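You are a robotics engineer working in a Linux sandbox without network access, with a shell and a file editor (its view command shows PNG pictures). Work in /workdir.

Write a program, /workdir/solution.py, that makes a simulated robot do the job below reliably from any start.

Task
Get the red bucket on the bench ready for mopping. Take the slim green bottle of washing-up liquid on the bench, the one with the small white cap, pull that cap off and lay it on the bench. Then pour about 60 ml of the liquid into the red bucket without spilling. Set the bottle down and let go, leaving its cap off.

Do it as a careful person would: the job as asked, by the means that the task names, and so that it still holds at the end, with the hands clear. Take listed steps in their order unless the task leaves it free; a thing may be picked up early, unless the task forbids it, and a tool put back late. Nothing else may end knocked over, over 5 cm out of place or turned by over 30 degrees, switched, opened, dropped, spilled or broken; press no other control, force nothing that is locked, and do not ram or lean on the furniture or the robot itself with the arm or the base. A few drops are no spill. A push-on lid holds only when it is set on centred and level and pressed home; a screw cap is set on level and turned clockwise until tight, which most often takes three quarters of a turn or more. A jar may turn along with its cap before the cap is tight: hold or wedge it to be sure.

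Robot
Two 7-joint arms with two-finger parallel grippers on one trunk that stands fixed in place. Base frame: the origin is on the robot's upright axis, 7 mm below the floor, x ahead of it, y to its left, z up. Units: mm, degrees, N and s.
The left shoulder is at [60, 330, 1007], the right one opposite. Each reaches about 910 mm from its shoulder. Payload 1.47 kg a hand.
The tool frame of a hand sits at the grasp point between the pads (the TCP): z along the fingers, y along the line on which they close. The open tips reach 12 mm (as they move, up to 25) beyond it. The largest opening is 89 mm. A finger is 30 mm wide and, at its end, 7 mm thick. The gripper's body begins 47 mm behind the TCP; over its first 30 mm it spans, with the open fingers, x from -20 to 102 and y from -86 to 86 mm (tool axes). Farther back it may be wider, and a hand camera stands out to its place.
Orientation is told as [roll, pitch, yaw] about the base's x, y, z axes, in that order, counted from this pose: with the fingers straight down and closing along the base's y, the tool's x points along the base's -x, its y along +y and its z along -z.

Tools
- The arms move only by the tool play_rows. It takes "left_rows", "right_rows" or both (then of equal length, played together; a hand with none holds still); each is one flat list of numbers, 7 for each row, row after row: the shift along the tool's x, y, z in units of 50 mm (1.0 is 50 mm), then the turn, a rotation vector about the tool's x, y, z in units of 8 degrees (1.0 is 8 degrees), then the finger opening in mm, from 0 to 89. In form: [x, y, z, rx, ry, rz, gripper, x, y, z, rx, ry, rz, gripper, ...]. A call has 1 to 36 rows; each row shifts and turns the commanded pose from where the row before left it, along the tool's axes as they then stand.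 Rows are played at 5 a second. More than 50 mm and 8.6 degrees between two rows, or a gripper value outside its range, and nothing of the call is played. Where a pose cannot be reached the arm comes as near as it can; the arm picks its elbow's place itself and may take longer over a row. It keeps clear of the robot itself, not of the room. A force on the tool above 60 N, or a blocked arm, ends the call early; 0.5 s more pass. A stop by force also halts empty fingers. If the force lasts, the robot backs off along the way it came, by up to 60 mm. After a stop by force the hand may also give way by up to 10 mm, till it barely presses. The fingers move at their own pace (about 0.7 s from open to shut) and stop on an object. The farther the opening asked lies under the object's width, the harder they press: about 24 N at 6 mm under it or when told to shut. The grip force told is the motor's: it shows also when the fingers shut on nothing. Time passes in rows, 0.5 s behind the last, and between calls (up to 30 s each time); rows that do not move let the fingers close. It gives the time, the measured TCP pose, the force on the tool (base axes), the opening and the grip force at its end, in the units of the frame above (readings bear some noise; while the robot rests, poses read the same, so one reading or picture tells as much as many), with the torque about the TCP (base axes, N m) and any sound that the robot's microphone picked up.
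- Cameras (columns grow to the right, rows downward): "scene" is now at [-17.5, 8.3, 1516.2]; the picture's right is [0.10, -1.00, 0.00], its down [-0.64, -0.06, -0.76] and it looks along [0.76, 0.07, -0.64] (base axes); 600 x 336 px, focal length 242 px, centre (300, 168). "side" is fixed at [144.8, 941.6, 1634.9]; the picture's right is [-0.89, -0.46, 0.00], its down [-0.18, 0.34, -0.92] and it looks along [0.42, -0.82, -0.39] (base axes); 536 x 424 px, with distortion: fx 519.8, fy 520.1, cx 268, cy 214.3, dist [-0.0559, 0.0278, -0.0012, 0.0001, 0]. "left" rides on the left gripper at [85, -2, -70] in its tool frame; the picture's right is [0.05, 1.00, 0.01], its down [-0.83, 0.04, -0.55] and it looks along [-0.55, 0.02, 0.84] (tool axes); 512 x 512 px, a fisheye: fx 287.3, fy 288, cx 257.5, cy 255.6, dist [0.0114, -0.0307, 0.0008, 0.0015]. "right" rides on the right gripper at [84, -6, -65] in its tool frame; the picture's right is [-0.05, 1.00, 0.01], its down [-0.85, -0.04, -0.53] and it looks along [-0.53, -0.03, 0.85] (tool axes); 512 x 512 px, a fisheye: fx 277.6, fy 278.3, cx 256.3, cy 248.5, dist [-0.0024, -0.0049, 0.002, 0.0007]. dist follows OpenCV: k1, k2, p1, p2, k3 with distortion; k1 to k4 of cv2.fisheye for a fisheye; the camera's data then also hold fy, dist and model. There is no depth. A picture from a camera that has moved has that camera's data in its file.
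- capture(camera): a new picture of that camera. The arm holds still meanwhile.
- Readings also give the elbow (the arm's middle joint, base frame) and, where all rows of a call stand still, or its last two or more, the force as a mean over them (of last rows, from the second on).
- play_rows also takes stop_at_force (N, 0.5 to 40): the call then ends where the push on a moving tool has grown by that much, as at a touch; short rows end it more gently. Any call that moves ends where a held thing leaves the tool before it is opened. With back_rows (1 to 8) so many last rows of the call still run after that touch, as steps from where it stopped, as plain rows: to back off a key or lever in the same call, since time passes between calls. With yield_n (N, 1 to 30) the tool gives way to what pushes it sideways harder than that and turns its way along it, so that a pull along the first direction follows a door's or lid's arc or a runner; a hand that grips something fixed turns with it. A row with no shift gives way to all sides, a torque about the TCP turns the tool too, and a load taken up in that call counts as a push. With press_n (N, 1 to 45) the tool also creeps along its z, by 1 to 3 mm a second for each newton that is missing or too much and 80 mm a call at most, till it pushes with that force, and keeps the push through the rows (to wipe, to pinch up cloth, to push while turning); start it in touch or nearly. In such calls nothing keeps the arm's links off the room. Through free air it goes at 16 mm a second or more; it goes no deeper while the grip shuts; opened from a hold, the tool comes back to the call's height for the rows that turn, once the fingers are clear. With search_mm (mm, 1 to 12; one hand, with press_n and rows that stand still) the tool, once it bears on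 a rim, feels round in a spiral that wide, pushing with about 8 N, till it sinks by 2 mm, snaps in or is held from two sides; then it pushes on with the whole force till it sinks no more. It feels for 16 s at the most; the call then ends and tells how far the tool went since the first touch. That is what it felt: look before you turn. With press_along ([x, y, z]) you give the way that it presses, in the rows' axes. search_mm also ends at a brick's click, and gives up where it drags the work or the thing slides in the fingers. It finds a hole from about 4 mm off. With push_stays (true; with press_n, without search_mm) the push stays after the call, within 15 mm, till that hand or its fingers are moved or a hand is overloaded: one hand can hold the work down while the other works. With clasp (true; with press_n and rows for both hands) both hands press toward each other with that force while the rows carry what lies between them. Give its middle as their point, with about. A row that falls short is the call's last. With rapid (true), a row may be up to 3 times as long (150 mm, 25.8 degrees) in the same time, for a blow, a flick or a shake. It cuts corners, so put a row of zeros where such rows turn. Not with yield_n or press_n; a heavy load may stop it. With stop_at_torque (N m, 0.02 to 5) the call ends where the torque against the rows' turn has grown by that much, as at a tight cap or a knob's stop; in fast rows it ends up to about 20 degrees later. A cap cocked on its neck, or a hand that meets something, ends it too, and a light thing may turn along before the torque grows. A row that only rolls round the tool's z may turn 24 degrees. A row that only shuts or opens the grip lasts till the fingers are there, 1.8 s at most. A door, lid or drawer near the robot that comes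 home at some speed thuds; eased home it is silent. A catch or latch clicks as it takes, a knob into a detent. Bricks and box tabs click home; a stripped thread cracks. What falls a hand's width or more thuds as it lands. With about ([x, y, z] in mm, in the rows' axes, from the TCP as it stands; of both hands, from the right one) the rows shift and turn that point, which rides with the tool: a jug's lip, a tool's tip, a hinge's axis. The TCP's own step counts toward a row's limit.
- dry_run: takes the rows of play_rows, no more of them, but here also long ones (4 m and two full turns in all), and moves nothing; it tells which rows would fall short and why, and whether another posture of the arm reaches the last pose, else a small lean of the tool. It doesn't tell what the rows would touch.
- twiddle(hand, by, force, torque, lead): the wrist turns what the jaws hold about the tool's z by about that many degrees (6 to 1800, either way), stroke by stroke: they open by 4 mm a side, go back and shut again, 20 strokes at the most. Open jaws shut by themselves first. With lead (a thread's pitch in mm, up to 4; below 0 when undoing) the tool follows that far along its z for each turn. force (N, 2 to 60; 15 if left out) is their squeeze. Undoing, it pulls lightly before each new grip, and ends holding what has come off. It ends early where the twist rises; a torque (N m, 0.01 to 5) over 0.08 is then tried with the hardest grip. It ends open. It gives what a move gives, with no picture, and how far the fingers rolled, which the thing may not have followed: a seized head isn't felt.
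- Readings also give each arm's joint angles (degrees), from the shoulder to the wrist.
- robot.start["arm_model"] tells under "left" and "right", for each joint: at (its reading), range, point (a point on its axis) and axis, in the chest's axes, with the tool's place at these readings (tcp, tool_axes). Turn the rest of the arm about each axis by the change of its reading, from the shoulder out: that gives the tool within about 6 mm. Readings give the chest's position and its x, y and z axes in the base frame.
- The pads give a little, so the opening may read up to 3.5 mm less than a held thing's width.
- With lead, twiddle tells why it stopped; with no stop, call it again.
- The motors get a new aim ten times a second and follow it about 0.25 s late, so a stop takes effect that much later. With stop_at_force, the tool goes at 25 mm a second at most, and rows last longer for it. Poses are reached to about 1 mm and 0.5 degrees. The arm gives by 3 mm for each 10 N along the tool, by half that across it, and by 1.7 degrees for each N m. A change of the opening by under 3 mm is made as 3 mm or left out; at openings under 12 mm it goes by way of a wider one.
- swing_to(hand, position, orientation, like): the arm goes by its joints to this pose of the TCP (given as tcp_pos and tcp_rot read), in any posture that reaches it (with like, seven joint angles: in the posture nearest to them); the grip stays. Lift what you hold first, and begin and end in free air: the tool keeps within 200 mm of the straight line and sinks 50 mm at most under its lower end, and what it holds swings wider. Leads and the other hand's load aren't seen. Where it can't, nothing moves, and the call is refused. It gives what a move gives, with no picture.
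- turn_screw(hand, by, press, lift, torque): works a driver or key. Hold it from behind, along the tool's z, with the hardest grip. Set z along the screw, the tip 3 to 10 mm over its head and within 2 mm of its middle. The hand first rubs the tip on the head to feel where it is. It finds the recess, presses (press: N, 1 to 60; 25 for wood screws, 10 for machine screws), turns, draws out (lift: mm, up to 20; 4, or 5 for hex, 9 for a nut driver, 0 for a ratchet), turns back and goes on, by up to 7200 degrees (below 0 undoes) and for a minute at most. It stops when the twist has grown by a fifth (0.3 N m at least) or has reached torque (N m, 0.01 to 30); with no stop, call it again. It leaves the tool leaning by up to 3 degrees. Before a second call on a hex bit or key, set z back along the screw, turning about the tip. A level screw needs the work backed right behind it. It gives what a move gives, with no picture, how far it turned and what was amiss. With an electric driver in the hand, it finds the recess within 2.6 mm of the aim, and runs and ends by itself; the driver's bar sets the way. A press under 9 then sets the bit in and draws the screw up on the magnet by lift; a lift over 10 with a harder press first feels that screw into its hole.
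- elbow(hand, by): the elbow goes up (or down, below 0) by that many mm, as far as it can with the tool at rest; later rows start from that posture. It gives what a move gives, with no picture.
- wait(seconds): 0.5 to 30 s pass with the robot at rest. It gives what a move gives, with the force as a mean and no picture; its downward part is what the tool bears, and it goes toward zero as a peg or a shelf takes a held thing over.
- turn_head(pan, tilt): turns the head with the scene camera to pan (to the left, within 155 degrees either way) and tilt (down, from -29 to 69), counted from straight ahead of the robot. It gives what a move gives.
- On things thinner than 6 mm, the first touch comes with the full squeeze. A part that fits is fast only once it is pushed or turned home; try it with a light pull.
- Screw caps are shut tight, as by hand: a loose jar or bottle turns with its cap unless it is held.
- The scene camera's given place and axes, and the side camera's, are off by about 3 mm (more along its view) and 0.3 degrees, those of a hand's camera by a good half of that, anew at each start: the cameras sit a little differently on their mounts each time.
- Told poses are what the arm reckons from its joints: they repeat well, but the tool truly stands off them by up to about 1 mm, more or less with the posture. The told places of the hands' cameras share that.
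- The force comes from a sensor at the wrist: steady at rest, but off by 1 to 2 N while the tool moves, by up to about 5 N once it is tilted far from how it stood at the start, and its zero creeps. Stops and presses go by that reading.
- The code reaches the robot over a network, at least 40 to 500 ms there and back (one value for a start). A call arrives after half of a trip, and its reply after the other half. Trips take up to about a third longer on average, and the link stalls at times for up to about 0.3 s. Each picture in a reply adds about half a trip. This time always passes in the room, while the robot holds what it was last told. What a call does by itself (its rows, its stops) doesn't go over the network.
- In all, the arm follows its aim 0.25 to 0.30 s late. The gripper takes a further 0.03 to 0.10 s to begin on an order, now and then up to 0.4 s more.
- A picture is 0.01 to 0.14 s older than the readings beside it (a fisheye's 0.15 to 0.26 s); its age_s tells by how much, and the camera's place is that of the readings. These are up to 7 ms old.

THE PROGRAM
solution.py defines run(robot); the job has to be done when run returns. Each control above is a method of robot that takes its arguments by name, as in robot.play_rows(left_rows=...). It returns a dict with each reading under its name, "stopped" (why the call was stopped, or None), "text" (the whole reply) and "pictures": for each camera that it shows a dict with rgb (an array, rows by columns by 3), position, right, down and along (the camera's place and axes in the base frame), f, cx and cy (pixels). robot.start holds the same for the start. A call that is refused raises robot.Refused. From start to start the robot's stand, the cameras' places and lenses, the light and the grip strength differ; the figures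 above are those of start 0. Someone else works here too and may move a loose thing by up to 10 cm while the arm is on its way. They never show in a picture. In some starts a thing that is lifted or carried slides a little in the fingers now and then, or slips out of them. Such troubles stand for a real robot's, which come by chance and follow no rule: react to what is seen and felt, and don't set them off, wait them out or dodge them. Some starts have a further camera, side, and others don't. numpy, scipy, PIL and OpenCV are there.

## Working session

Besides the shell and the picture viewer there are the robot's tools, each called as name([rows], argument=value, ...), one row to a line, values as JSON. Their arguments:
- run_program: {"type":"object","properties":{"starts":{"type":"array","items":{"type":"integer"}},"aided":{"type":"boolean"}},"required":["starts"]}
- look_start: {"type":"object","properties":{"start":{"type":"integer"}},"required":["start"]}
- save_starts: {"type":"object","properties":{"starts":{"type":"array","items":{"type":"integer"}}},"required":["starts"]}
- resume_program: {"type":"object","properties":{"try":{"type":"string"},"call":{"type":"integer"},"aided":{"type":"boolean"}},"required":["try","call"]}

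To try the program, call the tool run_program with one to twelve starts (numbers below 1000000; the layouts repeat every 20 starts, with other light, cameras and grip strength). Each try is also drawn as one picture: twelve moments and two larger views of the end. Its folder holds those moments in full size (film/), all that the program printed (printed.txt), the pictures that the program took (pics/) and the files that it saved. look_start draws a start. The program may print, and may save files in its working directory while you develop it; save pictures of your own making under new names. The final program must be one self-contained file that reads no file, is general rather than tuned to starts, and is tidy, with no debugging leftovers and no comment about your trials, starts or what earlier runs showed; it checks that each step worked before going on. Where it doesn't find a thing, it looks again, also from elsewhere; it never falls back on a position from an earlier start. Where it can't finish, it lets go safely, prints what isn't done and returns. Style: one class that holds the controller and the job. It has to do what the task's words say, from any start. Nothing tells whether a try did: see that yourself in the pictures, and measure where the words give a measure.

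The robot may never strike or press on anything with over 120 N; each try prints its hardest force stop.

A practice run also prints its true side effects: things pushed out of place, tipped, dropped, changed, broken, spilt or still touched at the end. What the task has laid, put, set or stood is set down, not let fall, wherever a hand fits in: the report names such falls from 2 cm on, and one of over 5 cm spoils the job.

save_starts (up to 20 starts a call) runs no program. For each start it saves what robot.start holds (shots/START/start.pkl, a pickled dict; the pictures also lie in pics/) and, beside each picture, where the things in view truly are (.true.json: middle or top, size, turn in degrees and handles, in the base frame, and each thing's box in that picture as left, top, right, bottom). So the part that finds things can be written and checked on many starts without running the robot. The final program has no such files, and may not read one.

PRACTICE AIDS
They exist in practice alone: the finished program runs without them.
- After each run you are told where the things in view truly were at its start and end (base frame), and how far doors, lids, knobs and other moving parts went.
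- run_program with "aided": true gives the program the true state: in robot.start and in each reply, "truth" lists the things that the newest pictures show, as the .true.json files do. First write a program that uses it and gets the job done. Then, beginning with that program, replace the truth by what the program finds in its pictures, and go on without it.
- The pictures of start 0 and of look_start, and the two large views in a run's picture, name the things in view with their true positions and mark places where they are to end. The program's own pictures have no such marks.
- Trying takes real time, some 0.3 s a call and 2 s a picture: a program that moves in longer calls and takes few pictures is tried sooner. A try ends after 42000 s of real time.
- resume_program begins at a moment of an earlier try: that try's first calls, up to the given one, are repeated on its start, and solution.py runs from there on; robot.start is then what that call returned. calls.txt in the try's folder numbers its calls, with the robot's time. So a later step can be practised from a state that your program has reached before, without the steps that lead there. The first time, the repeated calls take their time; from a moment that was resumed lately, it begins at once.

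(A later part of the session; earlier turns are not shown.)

View /workdir/pics/z.png

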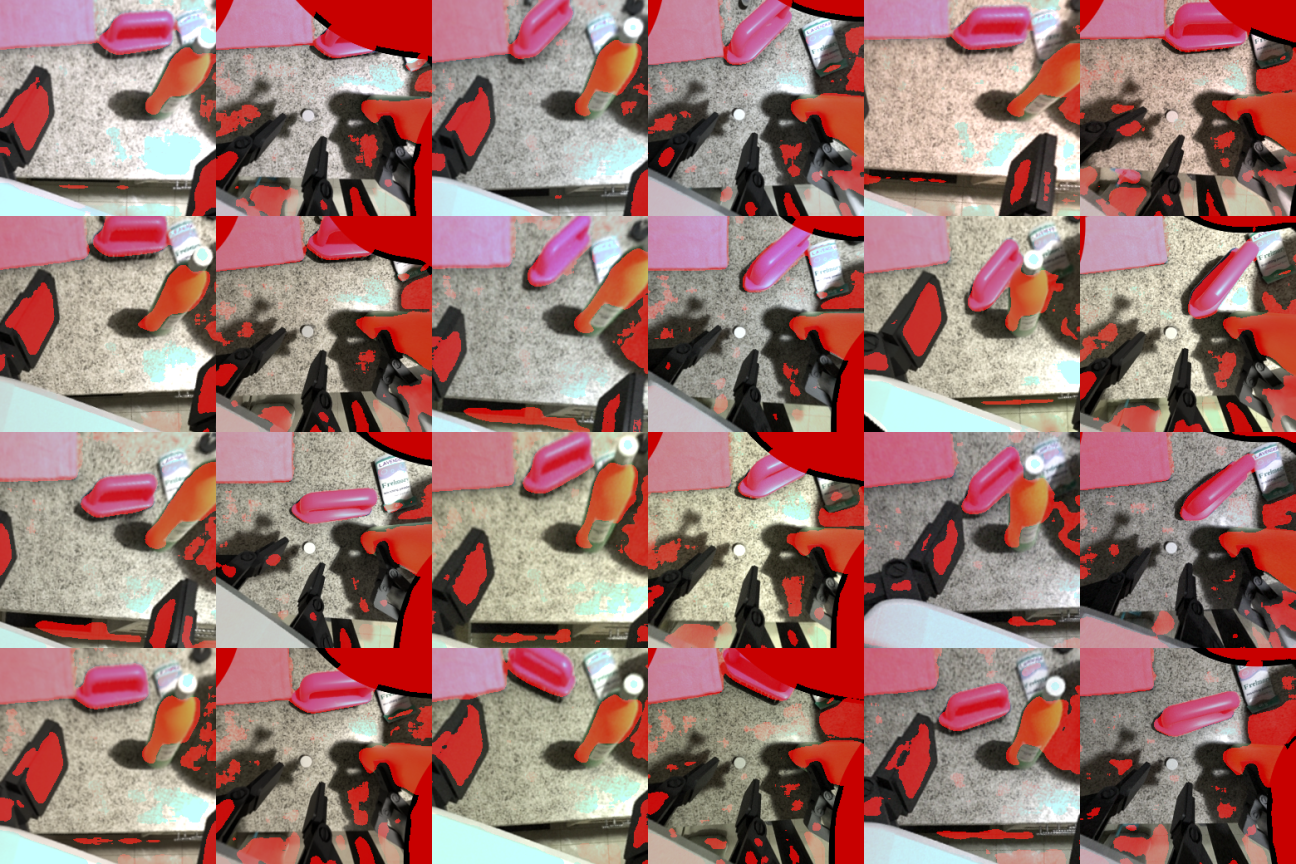

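```bash
cd /workdir; ls; ls dev; cat dev/lib.py; cat dev/vis.py; cat dev/t3.py
```

```text
dev
pics
runs
shots
solution.py
start0
kin.py
lib.py
mont.py
pre.py
sh.py
t1.py
t2.py
t3.py
t4.py
vis.py
import numpy as np, pickle, time
from scipy.spatial.transform import Rotation as Rot
np.set_printoptions(precision=2,suppress=True,linewidth=170)
R0=np.diag([-1.,1,-1])
UP=np.array([0,0,1.])
def rv(v): return Rot.from_rotvec(v,degrees=True).as_matrix()
def aim(az,pitch,roll=0):
    a,p=np.radians([az,pitch])
    z=np.array([np.cos(a)*np.cos(p),np.sin(a)*np.cos(p),-np.sin(p)])
    y=np.array([np.sin(a),-np.cos(a),0]);x=np.cross(y,z)
    return np.c_[x,y,z]@rv([0,0,roll])
class C:
    def __init__(s,robot): s.r=robot;s.now=dict(robot.start);s.truth={};s.note(robot.start)
    def note(s,o):
        for t in o.get('truth') or []:
            s.truth[t['name']]=t
    def call(s,n,**k):
        o=getattr(s.r,n)(**k);s.now.update(o);s.note(o);return o
    def pose(s,h): return np.array(s.now[h+'_tcp_pos']),Rot.from_euler('xyz',s.now[h+'_tcp_rot'],degrees=True).as_matrix()@R0
    def swing(s,h,p,R,like):
        return s.call('swing_to',hand=h,position=list(map(float,p)),orientation=Rot.from_matrix(R@R0).as_euler('xyz',degrees=True).tolist(),like=like)
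    def move(s,h,p,R,g,step=25,turn=7,**k):
        p0,Ra=s.pose(h)
        if R is None:R=Ra
        w=Rot.from_matrix(Ra.T@R).as_rotvec(degrees=True)
        n=int(max(1,np.ceil(np.linalg.norm(p-p0)/step),np.ceil(np.linalg.norm(w)/turn)))
        rows=[[*((Ra@rv(w*i/n)).T@(p-p0)/n/50),*(w/n/8),g] for i in range(n)]
        for i in range(0,n,36):
            o=s.call('play_rows',**{h+'_rows':np.ravel(rows[i:i+36]).tolist()},**k)
            if o['stopped']:break
        s.show(h,o);return o
    def grip(s,h,g):
        o=s.call('play_rows',**{h+'_rows':[0,0,0,0,0,0,g]});s.show(h,o);return o
    def show(s,h,o):
        print(o['time'],h,*[o[h+k] for k in ['_tcp_pos','_tcp_rot','_force','_wrist_torque','_width','_finger_force','_joint angles']],o['stopped'],list(o.get('pictures',{})))
import numpy as np, cv2
from scipy.optimize import least_squares
from scipy import ndimage
def axes(p): return np.array([p['right'],p['down'],p['along']],float)
def project(p,pts):
    c=(np.asarray(pts,float)-p['position'])@axes(p).T
    s=np.hypot(c[...,0],c[...,1])+1e-9;t=np.arctan2(s,c[...,2])
    r=lens(p,np.minimum(t,1.4))
    return c[...,:2]*(r/s)[...,None]*[p['f'],p.get('fy',p['f'])]+[p['cx'],p['cy']]
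def lens(p,t):
    k=p.get('dist')
    if p.get('model')=='fisheye': return t*np.polyval([*k[::-1],1],t*t)
    r=np.tan(t)
    return r
def rays(p,px):
    d=(np.asarray(px,float)-[p['cx'],p['cy']])/[p['f'],p.get('fy',p['f'])]
    r=np.hypot(d[:,0],d[:,1])+1e-9;T=np.linspace(0,1.4,700);t=np.interp(r,lens(p,T),T)
    return np.c_[d*(np.sin(t)/r)[:,None],np.cos(t)]@axes(p)
def balanced(p):
    a=cv2.GaussianBlur(np.asarray(p['rgb'],np.float32),(0,0),.8)
    lo=a.min(2);sel=(lo>np.percentile(lo,70))&(a.max(2)<250)
    w=np.median(a[sel]/a[sel].mean(1,keepdims=True),0)
    return a/w
def tint(p,name):
    r,g,b=balanced(p).transpose(2,0,1)
    return (g-np.maximum(r,b))/(g+12) if name=='green' else (r-np.maximum(g,.7*b))/(r+g+16)
BOTTLE=np.array([(0,33),(150,33),(175,28),(200,11.)])
BUCKET=np.array([(0,88),(252,120),(260,119.)])
def miss(profile,eye,d):
    """eye relative to foot (N,3)"""
    z,r=profile.T;n=np.c_[np.diff(z),-np.diff(r)];n/=np.linalg.norm(n,axis=1)[:,None]
    off=np.r_[n[:,0]*r[:-1]+n[:,1]*z[:-1],z[-1],0];n=np.vstack([n,[0,1],[0,-1]])
    def gap(t):
        q=eye+d*t[:,None];return (np.c_[np.hypot(q[:,0],q[:,1]),q[:,2]]@n.T-off).max(1)
    t=(([0,0,z[-1]/2]-eye)*d).sum(1)
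    for s in 128/2.**np.arange(13): t=t-s*np.sign(gap(t+.005)-gap(t-.005))
    return gap(t),eye[:,2]+d[:,2]*t
def edges(p,col,mode):
    r,g,b=balanced(p).transpose(2,0,1);T=tint(p,col)
    if mode=='ratio':m=T
    else:
        m=np.maximum(g-np.maximum(r,b) if col=='green' else r-g,0)
    gx,gy=[cv2.Sobel(m,cv2.CV_32F,*k) for k in ((1,0),(0,1))]
    if mode!='ratio':
        sc=np.percentile(m,99.7);gx/=sc;gy/=sc
    e=cv2.Canny((gx*1000).astype(np.int16),(gy*1000).astype(np.int16),200,400,L2gradient=True)>0
    e&=cv2.dilate(T,np.ones((5,5)))>.22
    y,x=np.nonzero(e);px=np.c_[x,y].astype(float);n=np.c_[gx[e],gy[e]];n/=np.linalg.norm(n,axis=1)[:,None]
    return rays(p,px),rays(p,px+n)
def fit(ps,prof,col,x0,mode,zr,sc=True,tols=(20,6,3)):
    E=[edges(p,col,mode) for p in ps]
    eye=np.vstack([np.tile(p['position'],(len(e[0]),1)) for p,e in zip(ps,E)]);d=np.vstack([e[0] for e in E]);di=np.vstack([e[1] for e in E])
    x=np.r_[x0,0]
    for tol in tols:
        g,z=miss(prof*(1+x[3]/100),eye-x[:3],d);gi,_=miss(prof*(1+x[3]/100),eye-x[:3],di)
        pix=np.linalg.norm(eye-x[:3]-[0,0,130],axis=1)/270
        k=(abs(g)<tol+pix)&(g-gi>.4*pix)&(z>zr[0])&(z<zr[1])
        x=least_squares(lambda x:np.r_[miss(prof*(1+x[3]/100),eye[k]-x[:3],d[k])[0]/np.hypot(1,.5*pix[k]),[x[3]*(.1 if sc else 30)]*25],x,loss='soft_l1',f_scale=tol/6,diff_step=None,max_nfev=12).x
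    return x,(eye[k],d[k])
from vis import *
import pickle,glob,time
np.set_printoptions(precision=1,suppress=True,linewidth=170)
SS=[pickle.load(open(f,'rb')) for f in sorted(glob.glob('../runs/006*/S.pkl'))]
def tr(S,k,n):
    t=S[k][1][n];return np.array([*t['centre'][:2],t['foot_top_z'][0]])
for mode in ['ratio','lin']:
    EY=[];D=[]
    for S in SS:
        for k in [('pre','right'),('pre2','left')]:
            B=tr(S,k,'washing-up liquid');x,(e,d)=fit([S[k][0]],BOTTLE,'green',B,mode,(8,192),False);EY.append(e-B);D.append(d)
    EY=np.vstack(EY);D=np.vstack(D)
    P=lambda v:np.array([(0,v[0]),(v[1],v[0]),(v[2],v[3]),(200,v[4])])
    v=least_squares(lambda v:miss(P(v),EY,D)[0],[33,150,175,28,11]).x;print(mode,v)
    for nm,ks,sc in [('survey',[('survey',c) for c in ['scene','left','right']],0),('pre',[('pre','right')],0),('pre+',[('pre','right'),('pre','left')],0),('pre+s',[('pre','right'),('pre','left')],1),('pre+cap',[('pre','right'),('cap','left')],1),('pre2',[('pre2','left')],0)]:
        t=time.time()
        E=np.array([fit([S[k][0] for k in ks],P(v),'green',tr(S,ks[0],'washing-up liquid')+np.random.uniform(-10,10,3),mode,(8,192),sc)[0]-np.r_[tr(S,ks[0],'washing-up liquid'),0] for S in SS])
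        E=np.c_[E,E[:,2]+2.1*E[:,3]]
        print(nm,E.mean(0),E.std(0),abs(E).max(0),'%.2fs'%((time.time()-t)/12))
    for nm,ks in [('Ksurvey',[('survey',c) for c in ['scene','left','right']]),('Kheld',[('held','right')])]:
        E=np.array([fit([S[k][0] for k in ks],BUCKET,'red',tr(S,ks[0],'bucket')+np.random.uniform(-10,10,3),mode,(30,300),0)[0]-np.r_[tr(S,ks[0],'bucket'),0] for S in SS])
        print(nm,E.mean(0),E.std(0),abs(E).max(0))
```

```bash
cd /workdir; cat solution.py; cat dev/t4.py; cat dev/sh.py; cat dev/mont.py; nproc; free -g
```

```text
import numpy as np, pickle, time
from scipy.spatial.transform import Rotation as Rot
np.set_printoptions(precision=2,suppress=True,linewidth=170)
R0=np.diag([-1.,1,-1])
UP=np.array([0,0,1.])
def rv(v): return Rot.from_rotvec(v,degrees=True).as_matrix()
def aim(az,pitch,roll=0):
    a,p=np.radians([az,pitch])
    z=np.array([np.cos(a)*np.cos(p),np.sin(a)*np.cos(p),-np.sin(p)])
    y=np.array([np.sin(a),-np.cos(a),0]);x=np.cross(y,z)
    return np.c_[x,y,z]@rv([0,0,roll])
class C:
    def __init__(s,robot): s.r=robot;s.now=dict(robot.start);s.truth={};s.note(robot.start)
    def note(s,o):
        for t in o.get('truth') or []:
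            s.truth[t['name']]=t
    def call(s,n,**k):
        o=getattr(s.r,n)(**k);s.now.update(o);s.note(o);return o
    def pose(s,h): return np.array(s.now[h+'_tcp_pos']),Rot.from_euler('xyz',s.now[h+'_tcp_rot'],degrees=True).as_matrix()@R0
    def swing(s,h,p,R,like):
        return s.call('swing_to',hand=h,position=list(map(float,p)),orientation=Rot.from_matrix(R@R0).as_euler('xyz',degrees=True).tolist(),like=like)
    def move(s,h,p,R,g,step=25,turn=7,**k):
        p0,Ra=s.pose(h)
        if R is None:R=Ra
        w=Rot.from_matrix(Ra.T@R).as_rotvec(degrees=True)
        n=int(max(1,np.ceil(np.linalg.norm(p-p0)/step),np.ceil(np.linalg.norm(w)/turn)))
        rows=[[*((Ra@rv(w*i/n)).T@(p-p0)/n/50),*(w/n/8),g] for i in range(n)]
        for i in range(0,n,36):
            o=s.call('play_rows',**{h+'_rows':np.ravel(rows[i:i+36]).tolist()},**k)
            if o['stopped']:break
        s.show(h,o);return o
    def grip(s,h,g):
        o=s.call('play_rows',**{h+'_rows':[0,0,0,0,0,0,g]});s.show(h,o);return o
    def show(s,h,o):
        print(o['time'],h,*[o[h+k] for k in ['_tcp_pos','_tcp_rot','_force','_wrist_torque','_width','_finger_force','_joint angles']],o['stopped'],list(o.get('pictures',{})))
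def hd(a): return np.array([np.cos(np.radians(a)),np.sin(np.radians(a)),0])
def heard(o): return [l for l in o['text'].split('\n') if 'heard' in l]
def run(robot):
    c=C(robot);S={}
    def shot(tag,*cams):
        for cam in cams:
            o=c.call('capture',camera=cam);S[tag,cam]=(o['pictures'][cam],dict(c.truth))
    def bot():
        b=c.truth['washing-up liquid'];return np.array([*b['centre'][:2],b['foot_top_z'][0]])
    c.swing('right',[470,-200,1200],aim(20,15),[20,-20,0,140,0,-10,0])
    c.swing('left',[500,240,1200],aim(-20,20),[15,-20,0,140,0,-10,0])
    c.call('turn_head',pan=0,tilt=38)
    shot('survey','scene','left','right');B=bot()
    R=aim(15,15);h=hd(15)
    c.move('right',B-150*h+330*UP,R,89,step=30)
    c.move('right',B-100*h+155*UP,R,89)
    shot('pre','right','left');print('moved',bot()-B);B=bot()
    c.move('right',B-100*h+155*UP,R,89)
    c.move('right',B+85*UP,R,89,step=14)
    for g in [58,52,40,20]:c.grip('right',g)
    c.grip('right',72);c.grip('right',58)
    d=B-[60,330,0];az=np.degrees(np.arctan2(d[1],d[0]))-10;p=np.interp(np.hypot(*d[:2]),[700,820],[72,50]);L=aim(az,p)
    T=B+204*UP-24*L[:,2]+4*L[:,0]
    c.move('left',T+60*UP-60*hd(az),aim(az,45),50)
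    shot('cap','left')
    c.move('left',T+35*UP,L,50)
    shot('cap2','left')
    c.move('left',T,L,50,step=5,stop_at_force=6)
    c.grip('left',18)
    o=c.move('left',T+36*UP,L,18,step=4);print(heard(o))
    P=T+160*hd(95)-203*UP
    c.move('left',P+180*UP,L,18)
    c.move('left',P+20*UP,L,18)
    c.move('left',P-10*UP,L,18,step=3,stop_at_force=4)
    c.grip('left',46)
    c.move('left',P+100*UP,L,46)
    shot('laid','left');print(c.truth.get('washing-up liquid cap'))
    c.grip('right',89)
    c.move('right',B-100*h+155*UP,R,89,step=14)
    c.move('right',B-170*h+370*UP,R,89,step=30)
    K=np.array([*c.truth['bucket']['centre'][:2],B[2]])
    c.move('right',K+400*UP-150*hd(60),aim(60,25),89,step=30)
    R=aim(-20,15);h=hd(-20)
    c.move('left',B-120*h+200*UP+100*hd(80),R,89)
    c.move('left',B-100*h+155*UP,R,89)
    shot('pre2','left','right','scene');B=bot();K=np.array([*c.truth['bucket']['centre'][:2],B[2]])
    c.move('left',B+85*UP,R,89,step=14);c.grip('left',58)
    c.move('left',B+110*UP,R,58,step=8)
    c.move('left',B+390*UP,R,58,step=16)
    Q=K-161*hd(-110)-15*h+390*UP
    c.move('left',Q,rv(h*45)@R,58,step=16,turn=4)
    shot('held','right','scene');print(c.truth['washing-up liquid'])
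    pickle.dump(S,open('S.pkl','wb'))
from vis import *
import pickle,glob
np.set_printoptions(precision=1,suppress=True,linewidth=170)
SS=[pickle.load(open(f,'rb')) for f in sorted(glob.glob('../runs/006*/S.pkl'))]
def tr(S,k,n):
    t=S[k][1][n];return np.array([*t['centre'][:2],t['foot_top_z'][0]])
EY=[];D=[]
for S in SS:
    for k in [('survey','right'),('survey','left'),('survey','scene'),('held','right')]:
        B=tr(S,k,'bucket');x,(e,d)=fit([S[k][0]],BUCKET,'red',B,'lin',(30,300),False);EY.append(e-B);D.append(d)
EY=np.vstack(EY);D=np.vstack(D)
P=lambda v:np.array([(0,v[0]),(v[1],v[2])])
print(least_squares(lambda v:miss(P(v),EY,D)[0],[85,260,120],loss='soft_l1').x)
M=[]
for S in SS:
  for k in [('survey','left'),('laid','left')]:
    p=S[k][0];B=tr(S,k,'washing-up liquid')
    g=np.arange(260,-260,-2.);X,Y=np.meshgrid(g,g+120,indexing='ij');pts=B+np.dstack([X,Y,0*X])
    px=project(p,pts).astype(np.float32)
    top=cv2.remap(p['rgb'],px,None,cv2.INTER_LINEAR).astype(np.float32)
    bl=lambda a,s:cv2.GaussianBlur(a,(0,0),s)
    L=top.mean(2);grain=cv2.medianBlur(np.clip(600*abs(bl(L,.7)-bl(L,2.5))/(bl(L,2.5)+10),0,255).astype(np.uint8),15).astype(float)
    ch=bl(top,4);ch=(ch+2)/(ch.mean(2,keepdims=True)+2)
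    sel=(grain>np.percentile(grain,70));ref=np.median(ch[sel],0)
    bare=(np.linalg.norm(ch-ref,axis=2)<.16)&(grain>.3*np.median(grain[sel]))
    v=np.clip(top*1.3,0,255).astype(np.uint8);v[~bare,0]=200
    M.append(cv2.resize(v,(216,216),interpolation=cv2.INTER_AREA))
cv2.imwrite('../pics/z.png',np.vstack([np.hstack(M[k:k+6]) for k in range(0,24,6)])[...,::-1])
import sys,re
for l in sys.stdin:
    l=l.rstrip()
    m=re.match(r'(\S+ \w+ \[.*?\]) \[.*?\] (\[.*?\]) \[.*?\] (\S+ \S+) (\[.*?\]) (.*)',l)
    print((m[1]+' '+m[2]+' '+m[3]+' '+(m[5][:70] if 'None' not in m[5] else '')) if m else l[:200])
import sys
from PIL import Image, ImageDraw
out,cols,h=sys.argv[1],int(sys.argv[2]),int(sys.argv[3])
ims=[]
for f in sys.argv[4:]:
    im=Image.open(f).convert('RGB');im=im.resize((im.width*h//im.height,h),Image.LANCZOS)
    ImageDraw.Draw(im).text((2,2),f.replace('runs/','').replace('pics/','')[-34:],fill=(255,255,0));ims.append(im)
w=max(i.width for i in ims)
M=Image.new('RGB',(w*cols,h*((len(ims)+cols-1)//cols)))
for k,im in enumerate(ims):M.paste(im,(k%cols*w,k//cols*h))
M.save(out)
2
               total        used        free      shared  buff/cache   available
Mem:               3           0           3           0           0           3
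Swap:              0           0           0
```

```bash
cd /workdir; ls runs runs/006_start1 runs/006_start1/pics runs/005_start0 runs/005_start0/pics | head -120; cat dev/kin.py; python3 dev/mont.py pics/m.png 4 380 runs/006_start8/pics/*.png
```

```text
runs:
002_start0
003_start0
004_start0
004_start1
004_start2
004_start3
005_start0
005_start1
005_start2
005_start3
005_start4
005_start5
006_start1
006_start10
006_start11
006_start14
006_start15
006_start16
006_start18
006_start5
006_start6
006_start7
006_start8
006_start9

runs/005_start0:
L.pkl
calls.txt
film
film.png
pics
printed.txt
solution.py

runs/005_start0/pics:
000_left.json
000_left.png
000_right.json
000_right.png
000_scene.json
000_scene.png
000_side.json
000_side.png
004_left.json
004_left.png
006_left.json
006_left.png
008_left.json
008_left.png
012_right.json
012_right.png
018_right.json
018_right.png
021_right.json
021_right.png
029_right.json
029_right.png
032_right.json
032_right.png
038_right.json
038_right.png
042_right.json
042_right.png
046_right.json
046_right.png
180_right.json
180_right.png
211_right.json
211_right.png

runs/006_start1:
S.pkl
calls.txt
film
film.png
pics
printed.txt
solution.py

runs/006_start1/pics:
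000_left.json
000_left.png
000_right.json
000_right.png
000_scene.json
000_scene.png
000_side.json
000_side.png
005_scene.json
005_scene.png
006_left.json
006_left.png
007_right.json
007_right.png
011_right.json
011_right.png
012_left.json
012_left.png
024_left.json
024_left.png
026_left.json
026_left.png
038_left.json
038_left.png
048_left.json
048_left.png
049_right.json
049_right.png
050_scene.json
050_scene.png
058_right.json
058_right.png
059_scene.json
059_scene.png
import numpy as np, pickle
from scipy.spatial.transform import Rotation as Rot
R0=np.diag([-1.,1,-1])
def rv(v): return Rot.from_rotvec(v).as_matrix()
class Arm:
    def __init__(s,start,hand):
        m=start['arm_model'][hand]
        s.at=np.array(m['at']);s.rng=np.array(m['range']);s.pt=np.array(m['point']);s.ax=np.array(m['axis']);s.ax/=np.linalg.norm(s.ax,axis=1)[:,None]
        s.tcp=np.array(m['tcp']);s.T=np.array(m['tool_axes']).T
        s.cp=np.array(start['chest position']);s.cR=np.array(start['chest axes']).T
    def fk(s,q,full=False):
        R=s.cR.copy();t=s.cp.copy();P=[];A=[]
        for i in range(7):
            P.append(R@s.pt[i]+t);A.append(R@s.ax[i])
            r=rv(s.ax[i]*np.radians(q[i]-s.at[i]))
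            t=t+R@(s.pt[i]-r@s.pt[i]);R=R@r
        p=R@s.tcp+t
        return (p,R@s.T,np.array(P),np.array(A)) if full else (p,R@s.T)
    def ik(s,p,R,q0,n=80):
        q=np.array(q0,float)
        for _ in range(n):
            pp,RR,P,A=s.fk(q,True)
            e=np.r_[p-pp,200*Rot.from_matrix(R@RR.T).as_rotvec()]
            if np.linalg.norm(e)<.1:break
            J=np.vstack([np.cross(A,pp-P).T,200*A.T])
            d=J.T@np.linalg.solve(J@J.T+100*np.eye(6),e)
            d*=min(1,.3/np.abs(d).max())
            q=np.clip(q+np.degrees(d),s.rng[:,0]+3,s.rng[:,1]-3)
        return q,np.linalg.norm(e)
def aim(az,pitch,roll=0):
    a,p=np.radians([az,pitch])
    z=np.array([np.cos(a)*np.cos(p),np.sin(a)*np.cos(p),-np.sin(p)])
    y=np.array([np.sin(a),-np.cos(a),0]);x=np.cross(y,z)
    return np.c_[x,y,z]@rv([0,0,np.radians(roll)])
```

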